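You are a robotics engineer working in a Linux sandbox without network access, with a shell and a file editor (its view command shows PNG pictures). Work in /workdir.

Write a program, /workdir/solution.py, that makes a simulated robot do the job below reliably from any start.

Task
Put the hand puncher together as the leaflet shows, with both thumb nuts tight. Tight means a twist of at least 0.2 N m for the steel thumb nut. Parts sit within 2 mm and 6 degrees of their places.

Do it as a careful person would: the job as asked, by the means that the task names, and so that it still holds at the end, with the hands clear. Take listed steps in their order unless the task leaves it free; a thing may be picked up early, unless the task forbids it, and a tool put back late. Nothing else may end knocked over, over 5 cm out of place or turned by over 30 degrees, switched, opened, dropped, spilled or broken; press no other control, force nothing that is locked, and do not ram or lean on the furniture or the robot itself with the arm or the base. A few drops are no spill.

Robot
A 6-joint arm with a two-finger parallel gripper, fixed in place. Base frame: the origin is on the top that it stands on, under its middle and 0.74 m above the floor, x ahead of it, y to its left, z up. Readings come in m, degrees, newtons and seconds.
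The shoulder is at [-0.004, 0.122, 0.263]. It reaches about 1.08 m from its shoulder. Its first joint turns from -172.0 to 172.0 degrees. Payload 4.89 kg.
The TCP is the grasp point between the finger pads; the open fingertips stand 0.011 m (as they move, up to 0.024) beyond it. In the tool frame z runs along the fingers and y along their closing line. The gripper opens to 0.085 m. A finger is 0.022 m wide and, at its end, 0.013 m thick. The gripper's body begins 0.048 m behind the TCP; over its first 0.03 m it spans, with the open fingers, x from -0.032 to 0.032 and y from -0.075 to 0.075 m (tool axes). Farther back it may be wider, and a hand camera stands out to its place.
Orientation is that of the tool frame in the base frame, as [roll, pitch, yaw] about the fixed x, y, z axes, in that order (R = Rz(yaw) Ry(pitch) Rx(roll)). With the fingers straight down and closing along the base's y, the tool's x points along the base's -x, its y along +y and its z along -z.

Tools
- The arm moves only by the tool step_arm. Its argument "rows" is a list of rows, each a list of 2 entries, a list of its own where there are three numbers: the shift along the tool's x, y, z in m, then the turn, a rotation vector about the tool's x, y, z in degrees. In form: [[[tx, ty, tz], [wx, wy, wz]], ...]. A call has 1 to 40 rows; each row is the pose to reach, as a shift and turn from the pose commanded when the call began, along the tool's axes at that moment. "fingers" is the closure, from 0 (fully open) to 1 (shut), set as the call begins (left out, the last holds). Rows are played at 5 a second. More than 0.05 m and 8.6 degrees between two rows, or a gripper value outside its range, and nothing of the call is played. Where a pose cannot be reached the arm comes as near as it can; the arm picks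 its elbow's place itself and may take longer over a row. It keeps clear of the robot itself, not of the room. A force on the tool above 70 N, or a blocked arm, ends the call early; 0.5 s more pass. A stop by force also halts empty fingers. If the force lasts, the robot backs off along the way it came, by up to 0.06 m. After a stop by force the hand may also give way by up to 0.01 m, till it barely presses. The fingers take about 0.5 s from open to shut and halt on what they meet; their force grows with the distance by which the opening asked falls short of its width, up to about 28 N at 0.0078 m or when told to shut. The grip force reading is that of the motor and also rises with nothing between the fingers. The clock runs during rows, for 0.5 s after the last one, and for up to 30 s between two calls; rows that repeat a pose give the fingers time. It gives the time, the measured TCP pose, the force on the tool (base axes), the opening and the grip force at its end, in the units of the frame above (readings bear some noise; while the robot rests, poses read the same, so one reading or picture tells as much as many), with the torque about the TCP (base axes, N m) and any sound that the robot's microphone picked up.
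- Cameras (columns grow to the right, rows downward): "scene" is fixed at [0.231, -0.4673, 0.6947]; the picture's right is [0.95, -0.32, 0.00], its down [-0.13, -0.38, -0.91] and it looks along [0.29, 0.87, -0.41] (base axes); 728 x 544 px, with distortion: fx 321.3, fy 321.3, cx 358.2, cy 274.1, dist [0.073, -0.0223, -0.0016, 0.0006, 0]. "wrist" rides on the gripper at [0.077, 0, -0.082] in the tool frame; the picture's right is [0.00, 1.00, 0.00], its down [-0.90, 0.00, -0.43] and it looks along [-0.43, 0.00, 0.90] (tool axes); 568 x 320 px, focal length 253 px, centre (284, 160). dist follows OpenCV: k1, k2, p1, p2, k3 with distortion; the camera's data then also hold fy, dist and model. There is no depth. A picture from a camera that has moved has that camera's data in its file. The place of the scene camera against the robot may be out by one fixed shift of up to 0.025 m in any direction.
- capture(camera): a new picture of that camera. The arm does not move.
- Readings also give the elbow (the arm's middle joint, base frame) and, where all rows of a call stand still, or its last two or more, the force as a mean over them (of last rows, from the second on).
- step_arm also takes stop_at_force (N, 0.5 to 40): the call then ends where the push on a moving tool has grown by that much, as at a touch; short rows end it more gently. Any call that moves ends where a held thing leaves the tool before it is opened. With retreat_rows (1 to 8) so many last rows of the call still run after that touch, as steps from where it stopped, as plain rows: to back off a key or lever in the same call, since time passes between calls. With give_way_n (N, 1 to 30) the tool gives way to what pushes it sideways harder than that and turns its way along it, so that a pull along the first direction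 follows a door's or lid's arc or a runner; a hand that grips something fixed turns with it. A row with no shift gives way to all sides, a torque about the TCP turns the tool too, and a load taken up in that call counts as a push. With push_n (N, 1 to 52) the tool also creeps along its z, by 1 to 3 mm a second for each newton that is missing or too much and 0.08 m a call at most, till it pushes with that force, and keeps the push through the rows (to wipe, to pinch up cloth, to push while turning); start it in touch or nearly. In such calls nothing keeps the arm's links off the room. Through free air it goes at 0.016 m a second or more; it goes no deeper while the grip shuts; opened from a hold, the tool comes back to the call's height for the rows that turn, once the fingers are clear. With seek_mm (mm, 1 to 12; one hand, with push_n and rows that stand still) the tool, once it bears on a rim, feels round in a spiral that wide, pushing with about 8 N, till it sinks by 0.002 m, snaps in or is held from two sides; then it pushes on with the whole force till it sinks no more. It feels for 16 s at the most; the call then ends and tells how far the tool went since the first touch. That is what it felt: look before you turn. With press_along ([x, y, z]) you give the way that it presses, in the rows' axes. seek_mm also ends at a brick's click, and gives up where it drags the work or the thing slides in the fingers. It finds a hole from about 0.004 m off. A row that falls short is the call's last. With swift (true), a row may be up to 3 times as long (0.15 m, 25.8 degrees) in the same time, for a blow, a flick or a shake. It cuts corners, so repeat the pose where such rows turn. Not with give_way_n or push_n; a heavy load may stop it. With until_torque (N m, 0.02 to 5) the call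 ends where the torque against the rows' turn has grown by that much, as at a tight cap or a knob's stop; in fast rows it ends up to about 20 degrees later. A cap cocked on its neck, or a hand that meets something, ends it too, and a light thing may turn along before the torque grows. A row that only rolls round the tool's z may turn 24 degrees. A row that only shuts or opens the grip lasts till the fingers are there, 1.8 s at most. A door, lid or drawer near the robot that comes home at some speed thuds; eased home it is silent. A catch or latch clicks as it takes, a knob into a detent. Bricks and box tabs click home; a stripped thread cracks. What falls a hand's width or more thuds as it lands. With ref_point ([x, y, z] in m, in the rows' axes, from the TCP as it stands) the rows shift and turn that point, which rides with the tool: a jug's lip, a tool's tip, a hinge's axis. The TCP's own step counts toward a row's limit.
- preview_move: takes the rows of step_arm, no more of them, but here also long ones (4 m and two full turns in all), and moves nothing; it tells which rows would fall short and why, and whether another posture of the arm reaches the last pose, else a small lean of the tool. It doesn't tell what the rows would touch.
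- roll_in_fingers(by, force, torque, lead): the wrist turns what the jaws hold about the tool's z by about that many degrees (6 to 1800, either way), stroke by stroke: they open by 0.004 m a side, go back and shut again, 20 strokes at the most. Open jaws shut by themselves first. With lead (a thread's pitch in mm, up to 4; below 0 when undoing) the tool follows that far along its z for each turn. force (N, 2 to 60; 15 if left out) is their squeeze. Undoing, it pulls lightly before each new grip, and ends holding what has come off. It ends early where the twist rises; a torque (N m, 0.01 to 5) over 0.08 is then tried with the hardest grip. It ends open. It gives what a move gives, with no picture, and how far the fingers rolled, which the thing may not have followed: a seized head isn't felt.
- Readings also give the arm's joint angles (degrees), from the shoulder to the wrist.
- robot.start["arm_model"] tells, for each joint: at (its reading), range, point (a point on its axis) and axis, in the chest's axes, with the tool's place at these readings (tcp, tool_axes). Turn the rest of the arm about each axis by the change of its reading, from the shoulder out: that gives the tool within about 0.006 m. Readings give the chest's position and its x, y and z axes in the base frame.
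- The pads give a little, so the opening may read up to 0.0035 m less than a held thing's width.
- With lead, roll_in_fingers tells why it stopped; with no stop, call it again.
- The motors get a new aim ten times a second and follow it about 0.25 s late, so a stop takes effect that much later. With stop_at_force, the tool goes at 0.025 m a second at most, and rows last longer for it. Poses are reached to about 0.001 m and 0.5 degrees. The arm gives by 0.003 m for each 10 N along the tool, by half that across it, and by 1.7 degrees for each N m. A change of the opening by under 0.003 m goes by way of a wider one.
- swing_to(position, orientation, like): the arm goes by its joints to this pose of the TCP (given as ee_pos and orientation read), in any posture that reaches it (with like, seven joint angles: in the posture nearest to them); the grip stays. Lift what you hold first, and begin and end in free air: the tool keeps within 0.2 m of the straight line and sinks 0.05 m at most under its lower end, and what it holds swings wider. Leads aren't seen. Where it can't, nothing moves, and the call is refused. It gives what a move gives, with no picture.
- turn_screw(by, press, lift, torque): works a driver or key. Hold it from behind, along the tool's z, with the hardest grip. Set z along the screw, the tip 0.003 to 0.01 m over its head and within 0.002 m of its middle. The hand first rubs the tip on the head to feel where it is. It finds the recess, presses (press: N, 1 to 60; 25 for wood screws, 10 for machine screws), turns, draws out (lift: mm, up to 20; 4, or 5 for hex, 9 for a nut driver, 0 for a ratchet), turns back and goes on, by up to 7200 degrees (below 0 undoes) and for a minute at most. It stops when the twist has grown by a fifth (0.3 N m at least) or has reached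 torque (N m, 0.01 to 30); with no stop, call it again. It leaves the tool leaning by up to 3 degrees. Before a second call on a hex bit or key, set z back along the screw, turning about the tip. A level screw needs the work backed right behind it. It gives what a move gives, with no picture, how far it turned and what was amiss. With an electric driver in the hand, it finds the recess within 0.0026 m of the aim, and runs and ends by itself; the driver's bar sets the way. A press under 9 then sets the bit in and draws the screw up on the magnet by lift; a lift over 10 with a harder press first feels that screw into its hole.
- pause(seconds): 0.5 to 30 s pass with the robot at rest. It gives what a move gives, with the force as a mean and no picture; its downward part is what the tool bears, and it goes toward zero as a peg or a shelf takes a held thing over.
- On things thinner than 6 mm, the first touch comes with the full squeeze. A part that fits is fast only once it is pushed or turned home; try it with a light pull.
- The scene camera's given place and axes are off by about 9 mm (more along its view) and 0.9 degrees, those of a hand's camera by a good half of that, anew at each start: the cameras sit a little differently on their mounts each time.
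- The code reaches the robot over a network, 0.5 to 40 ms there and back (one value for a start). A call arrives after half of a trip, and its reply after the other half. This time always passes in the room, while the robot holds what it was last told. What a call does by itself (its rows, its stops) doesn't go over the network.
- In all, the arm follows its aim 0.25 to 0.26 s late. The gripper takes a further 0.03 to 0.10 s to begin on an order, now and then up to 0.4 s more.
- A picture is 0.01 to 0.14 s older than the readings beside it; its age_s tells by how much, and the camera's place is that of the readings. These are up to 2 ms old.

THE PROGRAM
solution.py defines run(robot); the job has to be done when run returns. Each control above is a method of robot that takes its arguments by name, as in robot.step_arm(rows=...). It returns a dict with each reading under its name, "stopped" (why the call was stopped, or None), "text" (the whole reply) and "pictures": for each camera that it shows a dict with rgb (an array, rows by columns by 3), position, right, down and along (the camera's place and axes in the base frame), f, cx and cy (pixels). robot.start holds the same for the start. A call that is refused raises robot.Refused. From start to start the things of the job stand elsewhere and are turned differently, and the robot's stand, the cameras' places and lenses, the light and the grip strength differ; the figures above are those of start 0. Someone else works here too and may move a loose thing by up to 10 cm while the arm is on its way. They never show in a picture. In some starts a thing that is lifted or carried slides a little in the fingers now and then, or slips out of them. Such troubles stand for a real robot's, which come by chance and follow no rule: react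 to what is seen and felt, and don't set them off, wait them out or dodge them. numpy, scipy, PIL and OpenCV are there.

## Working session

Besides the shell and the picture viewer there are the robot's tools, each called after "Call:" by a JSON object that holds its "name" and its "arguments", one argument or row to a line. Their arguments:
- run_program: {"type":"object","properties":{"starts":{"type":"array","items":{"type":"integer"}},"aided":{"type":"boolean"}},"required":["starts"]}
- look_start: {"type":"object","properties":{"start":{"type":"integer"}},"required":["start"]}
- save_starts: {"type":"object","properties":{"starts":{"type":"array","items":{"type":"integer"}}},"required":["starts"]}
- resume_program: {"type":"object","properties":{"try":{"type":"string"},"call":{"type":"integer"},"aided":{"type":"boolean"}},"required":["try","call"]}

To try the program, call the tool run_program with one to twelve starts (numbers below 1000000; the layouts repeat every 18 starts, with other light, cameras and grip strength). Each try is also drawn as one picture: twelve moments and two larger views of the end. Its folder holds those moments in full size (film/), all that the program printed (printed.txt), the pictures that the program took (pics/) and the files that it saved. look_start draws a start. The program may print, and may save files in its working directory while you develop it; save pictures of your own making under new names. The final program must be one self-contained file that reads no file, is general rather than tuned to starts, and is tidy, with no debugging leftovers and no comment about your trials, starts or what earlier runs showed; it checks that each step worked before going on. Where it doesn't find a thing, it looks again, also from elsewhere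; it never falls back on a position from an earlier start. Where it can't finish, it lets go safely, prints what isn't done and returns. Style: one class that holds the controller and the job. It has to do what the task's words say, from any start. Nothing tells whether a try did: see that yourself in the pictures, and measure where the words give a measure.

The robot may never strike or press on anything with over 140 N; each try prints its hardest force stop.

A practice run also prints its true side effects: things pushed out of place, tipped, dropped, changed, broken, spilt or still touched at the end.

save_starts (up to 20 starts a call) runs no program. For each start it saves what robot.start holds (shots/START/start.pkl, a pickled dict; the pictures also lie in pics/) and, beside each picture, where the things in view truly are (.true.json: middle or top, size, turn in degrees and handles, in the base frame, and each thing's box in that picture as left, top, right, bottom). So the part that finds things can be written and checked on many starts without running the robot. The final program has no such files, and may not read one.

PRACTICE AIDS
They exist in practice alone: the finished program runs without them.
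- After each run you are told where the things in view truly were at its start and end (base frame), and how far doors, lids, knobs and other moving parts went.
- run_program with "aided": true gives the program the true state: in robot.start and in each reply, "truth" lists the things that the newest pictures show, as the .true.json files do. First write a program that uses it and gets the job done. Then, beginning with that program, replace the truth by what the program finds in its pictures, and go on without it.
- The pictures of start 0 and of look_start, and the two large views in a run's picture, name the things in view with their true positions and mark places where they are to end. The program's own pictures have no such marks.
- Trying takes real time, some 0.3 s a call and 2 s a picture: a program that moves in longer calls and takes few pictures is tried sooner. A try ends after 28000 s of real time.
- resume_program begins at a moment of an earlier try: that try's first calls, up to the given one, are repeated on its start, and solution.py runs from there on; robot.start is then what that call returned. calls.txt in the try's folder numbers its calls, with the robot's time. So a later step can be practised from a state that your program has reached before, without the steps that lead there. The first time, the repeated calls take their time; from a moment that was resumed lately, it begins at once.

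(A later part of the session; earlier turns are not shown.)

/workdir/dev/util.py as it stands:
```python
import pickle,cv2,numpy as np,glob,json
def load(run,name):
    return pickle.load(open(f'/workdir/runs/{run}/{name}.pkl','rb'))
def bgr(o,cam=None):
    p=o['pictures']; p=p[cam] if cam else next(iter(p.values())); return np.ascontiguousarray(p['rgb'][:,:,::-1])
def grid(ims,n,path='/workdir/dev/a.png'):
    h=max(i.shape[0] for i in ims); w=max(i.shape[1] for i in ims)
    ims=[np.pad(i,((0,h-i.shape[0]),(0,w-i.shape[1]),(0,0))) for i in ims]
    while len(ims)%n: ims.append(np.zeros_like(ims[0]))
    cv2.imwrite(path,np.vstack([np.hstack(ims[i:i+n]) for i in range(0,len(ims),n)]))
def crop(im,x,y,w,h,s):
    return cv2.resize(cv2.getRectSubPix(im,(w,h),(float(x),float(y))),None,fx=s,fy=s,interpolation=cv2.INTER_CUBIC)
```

Call:
{"name": "run_program", "arguments": {
  "starts": [0,1,2,3,4,5,7,9,10,11,14,16],
  "aided": true
}}

```text
start 0: the program ran to its end; ended at 51 s after 49 calls; force stops 0; side effects: none; picture: runs/007_start0/film.png
truly, at the start (base frame, m): hand punch base middle [0.455, 0.092, 0.027], turned 171.0 degrees; stop strip middle [0.936, 0.106, 0.016], turned 177.0 degrees; guide bar middle [0.974, -0.001, 0.016], turned 162.0 degrees; punch die middle [0.801, -0.056, 0.009], turned -116.0 degrees; rubber spring middle [0.584, -0.001, 0.01], turned -10.0 degrees; punch pin middle [0.955, 0.212, 0.024], turned -128.0 degrees; punch die middle [1.091, 0.12, 0.009], turned -179.0 degrees; rubber spring middle [0.669, 0.118, 0.01], turned -77.0 degrees; punch pin middle [0.833, 0.208, 0.016], turned 176.0 degrees; steel thumb nut middle [0.692, -0.003, 0.008], turned 80.0 degrees; steel thumb nut middle [0.616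, 0.134, 0.008], turned 78.0 degrees
truly, at the end (base frame, m): hand punch base middle [0.455, 0.092, 0.027], turned 171.0 degrees; stop strip middle [0.936, 0.106, 0.016], turned 177.0 degrees; guide bar middle [0.974, -0.001, 0.016], turned 162.0 degrees; punch die middle [0.801, -0.056, 0.009], turned -116.0 degrees; rubber spring middle [0.584, -0.001, 0.01], turned -10.0 degrees; punch pin middle [0.955, 0.212, 0.024], turned -128.0 degrees; punch die middle [1.091, 0.12, 0.009], turned -179.0 degrees; rubber spring middle [0.669, 0.118, 0.01], turned -77.0 degrees; punch pin middle [0.833, 0.208, 0.016], turned 176.0 degrees; steel thumb nut middle [0.692, -0.003, 0.008], turned 80.0 degrees; steel thumb nut middle [0.616, 0.134, 0.008], turned 78.0 degrees; punch parts board middle [0.895, 0.101, 0.021], turned 177.0 degrees; leaflet middle [0.906, -0.195, 0.133], turned 177.0 degrees

start 1: the program ran to its end; ended at 51 s after 49 calls; force stops 0; side effects: none; picture: runs/007_start1/film.png
truly, at the start (base frame, m): hand punch base middle [0.49, 0.054, 0.027], turned 173.0 degrees; stop strip middle [0.997, 0.085, 0.015], turned -38.0 degrees; guide bar middle [0.934, -0.113, 0.014], turned 153.0 degrees; punch die middle [0.791, -0.079, 0.018], turned 62.0 degrees; rubber spring middle [0.78, -0.13, 0.01], turned 40.0 degrees; punch pin middle [0.527, -0.077, 0.024], turned 56.0 degrees; punch die middle [0.869, 0.126, 0.009], turned -144.0 degrees; rubber spring middle [0.612, -0.14, 0.01], turned 113.0 degrees; punch pin middle [0.65, -0.04, 0.014], turned -93.0 degrees; steel thumb nut middle [0.666, -0.105, 0.008], turned 69.0 degrees; steel thumb nut middle [0.793, 0.069, 0.017], turned -82.0 degrees; plate cleaner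 cap middle [0.5, -0.47, 0.231], turned -165.0 degrees; plate cleaner flip lid middle [0.508, -0.499, 0.254], turned to 125.0 degrees (shut 0.0, open 140.0); plate cleaner bottle middle [0.5, -0.47, 0.119], turned -165.0 degrees; large printing plate middle [0.226, -0.356, 0.0], turned -180.0 degrees
truly, at the end (base frame, m): hand punch base middle [0.49, 0.054, 0.027], turned 173.0 degrees; stop strip middle [0.997, 0.085, 0.015], turned -38.0 degrees; guide bar middle [0.934, -0.113, 0.014], turned 153.0 degrees; punch die middle [0.791, -0.079, 0.018], turned 62.0 degrees; punch die middle [0.869, 0.126, 0.009], turned -144.0 degrees; punch pin middle [0.65, -0.04, 0.014], turned -93.0 degrees; steel thumb nut middle [0.793, 0.069, 0.017], turned -82.0 degrees; punch parts board middle [0.84, 0.01, 0.021], turned -180.0 degrees
truly, parts that move: plate cleaner flip lid turns from 0 (shut) to 140 (open) degrees: 125 at the start, 125 to 125 on the way, 125 at the end

start 2: the program ran to its end; ended at 51 s after 49 calls; force stops 0; side effects: none; picture: runs/007_start2/film.png
truly, at the start (base frame, m): hand punch base middle [0.541, -0.181, 0.027], turned -40.0 degrees; stop strip middle [0.902, -0.59, 0.014], turned 135.0 degrees; guide bar middle [0.756, -0.559, 0.016], turned 135.0 degrees; punch die middle [0.744, -0.627, 0.009], turned -57.0 degrees; rubber spring middle [0.601, -0.418, 0.01], turned 167.0 degrees; punch pin middle [0.556, -0.448, 0.024], turned 158.0 degrees; punch die middle [0.646, -0.318, 0.009], turned 143.0 degrees; rubber spring middle [0.825, -0.489, 0.019], turned -92.0 degrees; punch pin middle [0.924, -0.497, 0.033], turned 89.0 degrees; steel thumb nut middle [0.584, -0.334, 0.008], turned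 81.0 degrees; steel thumb nut middle [0.696, -0.242, 0.008], turned -34.0 degrees
truly, at the end (base frame, m): hand punch base middle [0.541, -0.181, 0.027], turned -40.0 degrees; stop strip middle [0.902, -0.59, 0.014], turned 135.0 degrees; guide bar middle [0.756, -0.559, 0.016], turned 135.0 degrees; punch die middle [0.744, -0.627, 0.009], turned -57.0 degrees; rubber spring middle [0.601, -0.418, 0.01], turned 167.0 degrees; punch pin middle [0.556, -0.448, 0.024], turned 158.0 degrees; punch die middle [0.646, -0.318, 0.009], turned 143.0 degrees; rubber spring middle [0.825, -0.489, 0.019], turned -92.0 degrees; punch pin middle [0.924, -0.497, 0.033], turned 89.0 degrees; steel thumb nut middle [0.584, -0.334, 0.008], turned 81.0 degrees; steel thumb nut middle [0.696, -0.242, 0.008], turned -34.0 degrees; punch parts board middle [0.778, -0.481, 0.021], turned 135.0 degrees; leaflet middle [0.529, -0.66, 0.133], turned 141.0 degrees

start 3: the program ran to its end; ended at 51 s after 49 calls; force stops 0; side effects: none; picture: runs/007_start3/film.png
truly, at the start (base frame, m): hand punch base middle [0.445, 0.005, 0.027], turned -162.0 degrees; stop strip middle [0.93, 0.017, 0.016], turned 180.0 degrees; guide bar middle [0.965, -0.087, 0.016], turned 175.0 degrees; punch die middle [0.928, 0.065, 0.018], turned -64.0 degrees; rubber spring middle [0.739, 0.126, 0.01], turned -54.0 degrees; punch pin middle [0.906, 0.127, 0.024], turned 117.0 degrees; punch die middle [1.113, 0.048, 0.009], turned -151.0 degrees; rubber spring middle [0.64, 0.124, 0.01], turned -109.0 degrees; punch pin middle [0.636, -0.094, 0.024], turned -41.0 degrees; steel thumb nut middle [0.642, -0.006, 0.008], turned 168.0 degrees; steel thumb nut middle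 [0.762, -0.144, 0.008], turned -23.0 degrees; plate cleaner cap middle [0.55, -0.47, 0.231], turned -165.0 degrees; plate cleaner flip lid middle [0.558, -0.499, 0.254], turned to 125.0 degrees (shut 0.0, open 140.0); plate cleaner bottle middle [0.55, -0.47, 0.119], turned -165.0 degrees; large printing plate middle [0.276, -0.356, 0.0], turned -180.0 degrees
truly, at the end (base frame, m): hand punch base middle [0.445, 0.005, 0.027], turned -162.0 degrees; stop strip middle [0.93, 0.017, 0.016], turned 180.0 degrees; guide bar middle [0.965, -0.087, 0.016], turned 175.0 degrees; punch die middle [0.928, 0.065, 0.018], turned -64.0 degrees; rubber spring middle [0.739, 0.126, 0.01], turned -54.0 degrees; punch pin middle [0.906, 0.127, 0.024], turned 117.0 degrees; punch die middle [1.113, 0.048, 0.009], turned -151.0 degrees; rubber spring middle [0.64, 0.124, 0.01], turned -109.0 degrees; punch pin middle [0.636, -0.094, 0.024], turned -41.0 degrees; steel thumb nut middle [0.642, -0.006, 0.008], turned 168.0 degrees; steel thumb nut middle [0.762, -0.144, 0.008], turned -23.0 degrees; punch parts board middle [0.89, 0.01, 0.021], turned 180.0 degrees
truly, parts that move: plate cleaner flip lid turns from 0 (shut) to 140 (open) degrees: 125 at the start, 125 to 125 on the way, 125 at the end

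start 4: the program ran to its end; ended at 53 s after 49 calls; force stops 0; side effects: none; picture: runs/007_start4/film.png
truly, at the start (base frame, m): hand punch base middle [0.493, 0.013, 0.027], turned -94.0 degrees; stop strip middle [0.88, 0.004, 0.016], turned 178.0 degrees; guide bar middle [0.985, -0.077, 0.016], turned 178.0 degrees; punch die middle [0.765, -0.207, 0.009], turned 43.0 degrees; rubber spring middle [0.797, -0.053, 0.019], turned 84.0 degrees; punch pin middle [0.792, 0.061, 0.033], turned 130.0 degrees; punch die middle [0.676, 0.121, 0.009], turned 46.0 degrees; rubber spring middle [1.027, 0.075, 0.01], turned -103.0 degrees; punch pin middle [0.65, -0.052, 0.024], turned 14.0 degrees; steel thumb nut middle [0.797, -0.149, 0.008], turned 170.0 degrees; steel thumb nut middle [0.623, -0.117, 0.008], turned -34.0 degrees
truly, at the end (base frame, m): hand punch base middle [0.493, 0.013, 0.027], turned -94.0 degrees; stop strip middle [0.88, 0.004, 0.016], turned 178.0 degrees; guide bar middle [0.985, -0.077, 0.016], turned 178.0 degrees; punch die middle [0.765, -0.207, 0.009], turned 43.0 degrees; rubber spring middle [0.797, -0.053, 0.019], turned 84.0 degrees; punch pin middle [0.792, 0.061, 0.033], turned 130.0 degrees; punch die middle [0.676, 0.121, 0.009], turned 46.0 degrees; rubber spring middle [1.027, 0.075, 0.01], turned -103.0 degrees; punch pin middle [0.65, -0.052, 0.024], turned 14.0 degrees; steel thumb nut middle [0.797, -0.149, 0.008], turned 170.0 degrees; steel thumb nut middle [0.623, -0.117, 0.008], turned -34.0 degrees; punch parts board middle [0.84, -0.002, 0.021], turned 178.0 degrees
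truly, parts that move: plate cleaner flip lid turns from 0 (shut) to 140 (open) degrees: 125 at the start, 125 to 125 on the way, 125 at the end

start 5: the program ran to its end; ended at 48 s after 49 calls; force stops 0; side effects: none; picture: runs/007_start5/film.png
truly, at the start (base frame, m): hand punch base middle [0.546, 0.025, 0.027], turned -90.0 degrees; stop strip middle [1.054, 0.067, 0.012], turned -173.0 degrees; guide bar middle [0.929, -0.124, 0.012], turned -9.0 degrees; punch die middle [0.804, -0.114, 0.009], turned 95.0 degrees; rubber spring middle [0.866, 0.052, 0.019], turned 155.0 degrees; punch pin middle [0.776, -0.04, 0.033], turned -70.0 degrees; punch die middle [0.971, 0.009, 0.018], turned 83.0 degrees; rubber spring middle [0.836, -0.02, 0.019], turned 111.0 degrees; punch pin middle [0.639, -0.077, 0.024], turned 161.0 degrees; steel thumb nut middle [0.792, 0.052, 0.017], turned 72.0 degrees; steel thumb nut middle [0.911, -0.031, 0.017], turned 111.0 degrees; plate cleaner cap middle [0.5, -0.47, 0.231], turned -165.0 degrees; plate cleaner flip lid middle [0.508, -0.499, 0.254], turned to 125.0 degrees (shut 0.0, open 140.0); plate cleaner bottle middle [0.5, -0.47, 0.119], turned -165.0 degrees; leaflet middle [0.79, -0.338, 0.133], turned -177.0 degrees; large printing plate middle [0.226, -0.356, 0.0], turned -180.0 degrees
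truly, at the end (base frame, m): hand punch base middle [0.546, 0.025, 0.027], turned -90.0 degrees; stop strip middle [1.054, 0.067, 0.012], turned -173.0 degrees; guide bar middle [0.929, -0.124, 0.012], turned -9.0 degrees; punch die middle [0.804, -0.114, 0.009], turned 95.0 degrees; rubber spring middle [0.866, 0.052, 0.019], turned 155.0 degrees; punch pin middle [0.776, -0.04, 0.033], turned -70.0 degrees; punch die middle [0.971, 0.009, 0.018], turned 83.0 degrees; rubber spring middle [0.836, -0.02, 0.019], turned 111.0 degrees; punch pin middle [0.639, -0.077, 0.024], turned 161.0 degrees; steel thumb nut middle [0.792, 0.052, 0.017], turned 72.0 degrees; steel thumb nut middle [0.911, -0.031, 0.017], turned 111.0 degrees; punch parts board middle [0.834, 0.02, 0.021], turned 178.0 degrees
truly, parts that move: plate cleaner flip lid turns from 0 (shut) to 140 (open) degrees: 125 at the start, 125 to 125 on the way, 125 at the end

start 7: the program ran to its end; ended at 51 s after 49 calls; force stops 0; side effects: none; picture: runs/007_start7/film.png
truly, at the start (base frame, m): hand punch base middle [0.484, 0.069, 0.027], turned 16.0 degrees; stop strip middle [0.986, -0.139, 0.007], turned -178.0 degrees; guide bar middle [0.936, -0.038, 0.016], turned 176.0 degrees; punch die middle [0.742, 0.058, 0.012], turned -110.0 degrees; rubber spring middle [0.912, 0.034, 0.019], turned -71.0 degrees; punch pin middle [0.662, -0.028, 0.024], turned -137.0 degrees; punch die middle [1.113, 0.06, 0.009], turned -83.0 degrees; rubber spring middle [0.591, -0.144, 0.01], turned 102.0 degrees; punch pin middle [0.54, -0.05, 0.024], turned -72.0 degrees; steel thumb nut middle [0.719, -0.044, 0.008], turned -156.0 degrees; steel thumb nut middle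 [0.834, -0.127, 0.008], turned 2.0 degrees; punch parts board middle [0.901, 0.036, 0.021], turned 176.0 degrees
truly, at the end (base frame, m): hand punch base middle [0.484, 0.069, 0.027], turned 16.0 degrees; stop strip middle [0.986, -0.139, 0.007], turned -178.0 degrees; guide bar middle [0.936, -0.038, 0.016], turned 176.0 degrees; punch die middle [0.742, 0.058, 0.012], turned -110.0 degrees; rubber spring middle [0.912, 0.034, 0.019], turned -71.0 degrees; punch pin middle [0.662, -0.028, 0.024], turned -137.0 degrees; punch die middle [1.113, 0.06, 0.009], turned -83.0 degrees; rubber spring middle [0.591, -0.144, 0.01], turned 102.0 degrees; punch pin middle [0.54, -0.05, 0.024], turned -72.0 degrees; steel thumb nut middle [0.719, -0.044, 0.008], turned -156.0 degrees; steel thumb nut middle [0.834, -0.127, 0.008], turned 2.0 degrees; punch parts board middle [0.901, 0.036, 0.021], turned 176.0 degrees; leaflet middle [0.821, -0.295, 0.133], turned 177.0 degrees
truly, parts that move: plate cleaner flip lid turns from 0 (shut) to 140 (open) degrees: 125 at the start, 125 to 125 on the way, 125 at the end

start 9: the program ran to its end; ended at 51 s after 49 calls; force stops 0; side effects: none; picture: runs/007_start9/film.png
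truly, at the start (base frame, m): hand punch base middle [0.526, -0.163, 0.027], turned 106.0 degrees; stop strip middle [0.811, -0.504, 0.016], turned 135.0 degrees; guide bar middle [0.729, -0.594, 0.014], turned -42.0 degrees; punch die middle [0.879, -0.626, 0.009], turned -162.0 degrees; rubber spring middle [0.589, -0.326, 0.01], turned -49.0 degrees; punch pin middle [0.585, -0.499, 0.024], turned 5.0 degrees; punch die middle [0.938, -0.563, 0.011], turned -139.0 degrees; rubber spring middle [0.643, -0.38, 0.01], turned 112.0 degrees; punch pin middle [0.487, -0.299, 0.024], turned -31.0 degrees; steel thumb nut middle [0.745, -0.284, 0.008], turned -43.0 degrees; steel thumb nut middle [0.416, -0.369, 0.008], turned 9.0 degrees; plate cleaner flip lid middle [0.183, -0.606, 0.254], turned to 125.0 degrees (shut 0.0, open 140.0); plate cleaner cap middle [0.198, -0.58, 0.231], turned 150.0 degrees; plate cleaner bottle middle [0.198, -0.58, 0.119], turned 150.0 degrees; large printing plate middle [0.084, -0.305, 0.0], turned 135.0 degrees
truly, at the end (base frame, m): hand punch base middle [0.526, -0.163, 0.027], turned 106.0 degrees; stop strip middle [0.811, -0.504, 0.016], turned 135.0 degrees; guide bar middle [0.729, -0.594, 0.014], turned -42.0 degrees; punch die middle [0.879, -0.626, 0.009], turned -162.0 degrees; rubber spring middle [0.589, -0.326, 0.01], turned -49.0 degrees; punch pin middle [0.585, -0.499, 0.024], turned 5.0 degrees; punch die middle [0.938, -0.563, 0.011], turned -139.0 degrees; rubber spring middle [0.643, -0.38, 0.01], turned 112.0 degrees; punch pin middle [0.487, -0.299, 0.024], turned -31.0 degrees; steel thumb nut middle [0.416, -0.369, 0.008], turned 9.0 degrees; punch parts board middle [0.778, -0.481, 0.021], turned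 135.0 degrees; leaflet middle [0.533, -0.66, 0.133], turned 131.0 degrees
truly, parts that move: plate cleaner flip lid turns from 0 (shut) to 140 (open) degrees: 125 at the start, 125 to 125 on the way, 125 at the end

start 10: the program ran to its end; ended at 50 s after 49 calls; force stops 0; side effects: none; picture: runs/007_start10/film.png
truly, at the start (base frame, m): hand punch base middle [0.317, -0.317, 0.027], turned 157.0 degrees; stop strip middle [0.674, -0.615, 0.016], turned 136.0 degrees; guide bar middle [0.589, -0.719, 0.013], turned -55.0 degrees; punch die middle [0.66, -0.538, 0.018], turned -36.0 degrees; rubber spring middle [0.741, -0.608, 0.019], turned -41.0 degrees; punch pin middle [0.47, -0.651, 0.024], turned -24.0 degrees; punch die middle [0.646, -0.474, 0.018], turned -159.0 degrees; rubber spring middle [0.691, -0.696, 0.019], turned 102.0 degrees; punch pin middle [0.726, -0.544, 0.033], turned -178.0 degrees; steel thumb nut middle [0.763, -0.764, 0.008], turned -103.0 degrees; steel thumb nut middle [0.413, -0.442, 0.008], turned -99.0 degrees
truly, at the end (base frame, m): hand punch base middle [0.317, -0.317, 0.027], turned 157.0 degrees; stop strip middle [0.674, -0.615, 0.016], turned 136.0 degrees; guide bar middle [0.589, -0.719, 0.013], turned -55.0 degrees; punch die middle [0.66, -0.538, 0.018], turned -36.0 degrees; rubber spring middle [0.741, -0.608, 0.019], turned -41.0 degrees; punch pin middle [0.47, -0.651, 0.024], turned -24.0 degrees; punch die middle [0.646, -0.474, 0.018], turned -159.0 degrees; rubber spring middle [0.691, -0.696, 0.019], turned 102.0 degrees; punch pin middle [0.726, -0.544, 0.033], turned -178.0 degrees; steel thumb nut middle [0.763, -0.764, 0.008], turned -103.0 degrees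; steel thumb nut middle [0.413, -0.442, 0.008], turned -99.0 degrees; punch parts board middle [0.64, -0.593, 0.021], turned 136.0 degrees; leaflet middle [0.369, -0.848, 0.133], turned 136.0 degrees

start 11: the program ran to its end; ended at 51 s after 49 calls; force stops 0; side effects: none; picture: runs/007_start11/film.png
truly, at the start (base frame, m): hand punch base middle [0.425, -0.266, 0.027], turned 121.0 degrees; stop strip middle [0.753, -0.563, 0.016], turned -51.0 degrees; guide bar middle [0.685, -0.63, 0.016], turned 135.0 degrees; punch die middle [0.699, -0.442, 0.018], turned -55.0 degrees; rubber spring middle [0.566, -0.612, 0.01], turned -134.0 degrees; punch pin middle [0.625, -0.676, 0.024], turned -115.0 degrees; punch die middle [0.518, -0.524, 0.012], turned -135.0 degrees; rubber spring middle [0.575, -0.43, 0.01], turned -11.0 degrees; punch pin middle [0.465, -0.458, 0.024], turned -105.0 degrees; steel thumb nut middle [0.902, -0.601, 0.008], turned -96.0 degrees; plate cleaner cap middle [0.127, -0.651, 0.231], turned 150.0 degrees; plate cleaner flip lid middle [0.112, -0.676, 0.254], turned to 125.0 degrees (shut 0.0, open 140.0); plate cleaner bottle middle [0.127, -0.651, 0.119], turned 150.0 degrees; leaflet middle [0.452, -0.718, 0.133], turned 141.0 degrees; large printing plate middle [0.013, -0.376, 0.0], turned 135.0 degrees
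truly, at the end (base frame, m): hand punch base middle [0.425, -0.266, 0.027], turned 121.0 degrees; stop strip middle [0.753, -0.563, 0.016], turned -51.0 degrees; guide bar middle [0.685, -0.63, 0.016], turned 135.0 degrees; rubber spring middle [0.566, -0.612, 0.01], turned -134.0 degrees; punch pin middle [0.625, -0.676, 0.024], turned -115.0 degrees; punch die middle [0.518, -0.524, 0.012], turned -135.0 degrees; rubber spring middle [0.575, -0.43, 0.01], turned -11.0 degrees; punch pin middle [0.465, -0.458, 0.024], turned -105.0 degrees; steel thumb nut middle [0.835, -0.688, 0.008], turned 153.0 degrees; steel thumb nut middle [0.902, -0.601, 0.008], turned -96.0 degrees; punch parts board middle [0.707, -0.552, 0.021], turned 135.0 degrees; leaflet middle [0.452, -0.718, 0.133], turned 141.0 degrees
truly, parts that move: plate cleaner flip lid turns from 0 (shut) to 140 (open) degrees: 125 at the start, 125 to 125 on the way, 125 at the end

start 14: the program ran to its end; ended at 53 s after 49 calls; force stops 0; side effects: none; picture: runs/007_start14/film.png
truly, at the start (base frame, m): hand punch base middle [0.545, 0.132, 0.027], turned -155.0 degrees; stop strip middle [1.061, 0.194, 0.014], turned 166.0 degrees; guide bar middle [0.93, 0.039, 0.016], turned 180.0 degrees; punch die middle [0.717, 0.19, 0.011], turned -92.0 degrees; rubber spring middle [1.078, 0.03, 0.01], turned -34.0 degrees; punch pin middle [0.842, -0.029, 0.024], turned 173.0 degrees; punch die middle [0.763, -0.017, 0.009], turned -5.0 degrees; rubber spring middle [0.597, 0.014, 0.01], turned -158.0 degrees; punch pin middle [0.639, 0.015, 0.024], turned -92.0 degrees; steel thumb nut middle [0.891, 0.225, 0.009], turned -97.0 degrees; steel thumb nut middle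 [0.813, 0.173, 0.017], turned -55.0 degrees
truly, at the end (base frame, m): hand punch base middle [0.545, 0.132, 0.027], turned -155.0 degrees; stop strip middle [1.061, 0.194, 0.014], turned 166.0 degrees; guide bar middle [0.93, 0.039, 0.016], turned 180.0 degrees; punch die middle [0.717, 0.19, 0.011], turned -92.0 degrees; rubber spring middle [1.078, 0.03, 0.01], turned -34.0 degrees; punch pin middle [0.842, -0.029, 0.024], turned 173.0 degrees; punch die middle [0.763, -0.017, 0.009], turned -5.0 degrees; rubber spring middle [0.597, 0.014, 0.01], turned -158.0 degrees; punch pin middle [0.639, 0.015, 0.024], turned -92.0 degrees; steel thumb nut middle [0.891, 0.225, 0.009], turned -97.0 degrees; steel thumb nut middle [0.813, 0.173, 0.017], turned -55.0 degrees; punch parts board middle [0.89, 0.11, 0.021], turned 180.0 degrees; leaflet middle [0.781, -0.181, 0.133], turned -178.0 degrees
truly, parts that move: plate cleaner flip lid turns from 0 (shut) to 140 (open) degrees: 125 at the start, 125 to 125 on the way, 125 at the end

start 16: the program ran to its end; ended at 50 s after 49 calls; force stops 0; side effects: none; picture: runs/007_start16/film.png
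truly, at the start (base frame, m): hand punch base middle [0.597, -0.198, 0.027], turned 24.0 degrees; stop strip middle [0.907, -0.499, 0.016], turned 136.0 degrees; guide bar middle [0.88, -0.625, 0.016], turned 165.0 degrees; punch die middle [0.8, -0.369, 0.018], turned 123.0 degrees; rubber spring middle [0.722, -0.242, 0.01], turned 177.0 degrees; punch pin middle [0.742, -0.446, 0.035], turned 136.0 degrees; punch die middle [0.782, -0.469, 0.018], turned -129.0 degrees; rubber spring middle [0.728, -0.551, 0.01], turned -48.0 degrees; punch pin middle [0.615, -0.465, 0.024], turned 42.0 degrees; steel thumb nut middle [0.853, -0.32, 0.017], turned -95.0 degrees; steel thumb nut middle [0.68, -0.407, 0.008], turned -179.0 degrees
truly, at the end (base frame, m): hand punch base middle [0.597, -0.198, 0.027], turned 24.0 degrees; stop strip middle [0.907, -0.499, 0.016], turned 136.0 degrees; guide bar middle [0.88, -0.625, 0.016], turned 165.0 degrees; punch die middle [0.8, -0.369, 0.018], turned 123.0 degrees; rubber spring middle [0.722, -0.242, 0.01], turned 177.0 degrees; punch pin middle [0.742, -0.446, 0.035], turned 136.0 degrees; punch die middle [0.782, -0.469, 0.018], turned -129.0 degrees; rubber spring middle [0.728, -0.551, 0.01], turned -48.0 degrees; punch pin middle [0.615, -0.465, 0.024], turned 42.0 degrees; steel thumb nut middle [0.68, -0.407, 0.008], turned -179.0 degrees; punch parts board middle [0.873, -0.477, 0.021], turned 136.0 degrees; leaflet middle [0.601, -0.688, 0.133], turned 125.0 degrees
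```

```bash
cd /workdir; ls -l --time-style=full-iso runs/007*/o0.pkl | cut -c30-
```

```text
73 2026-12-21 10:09:30.872973198 +0000 runs/007_start0/o0.pkl
97 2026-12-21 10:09:24.804972989 +0000 runs/007_start1/o0.pkl
59 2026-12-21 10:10:12.251194220 +0000 runs/007_start10/o0.pkl
07 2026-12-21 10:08:53.440971908 +0000 runs/007_start11/o0.pkl
60 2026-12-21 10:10:11.316974592 +0000 runs/007_start14/o0.pkl
61 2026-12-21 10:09:26.164973036 +0000 runs/007_start16/o0.pkl
65 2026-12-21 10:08:52.698851685 +0000 runs/007_start2/o0.pkl
92 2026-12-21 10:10:13.184974656 +0000 runs/007_start3/o0.pkl
79 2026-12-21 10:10:18.572974842 +0000 runs/007_start4/o0.pkl
98 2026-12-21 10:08:52.963173612 +0000 runs/007_start5/o0.pkl
30 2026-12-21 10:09:29.920973165 +0000 runs/007_start7/o0.pkl
67 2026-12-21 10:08:55.852971991 +0000 runs/007_start9/o0.pkl
```

```bash
cd /workdir/dev; python3 -c "
from util import *
grid([bgr(load('007_start%d'%s,n)) for s,ns in ((0,['o0','o2','s1']),(7,['o0','o2','s2']),(9,['o1','o2','s0']),(1,['o2','s3','b1']),(10,['o0','s1','b2'])) for n in ns],3)
"
```

```text
(no output)
```

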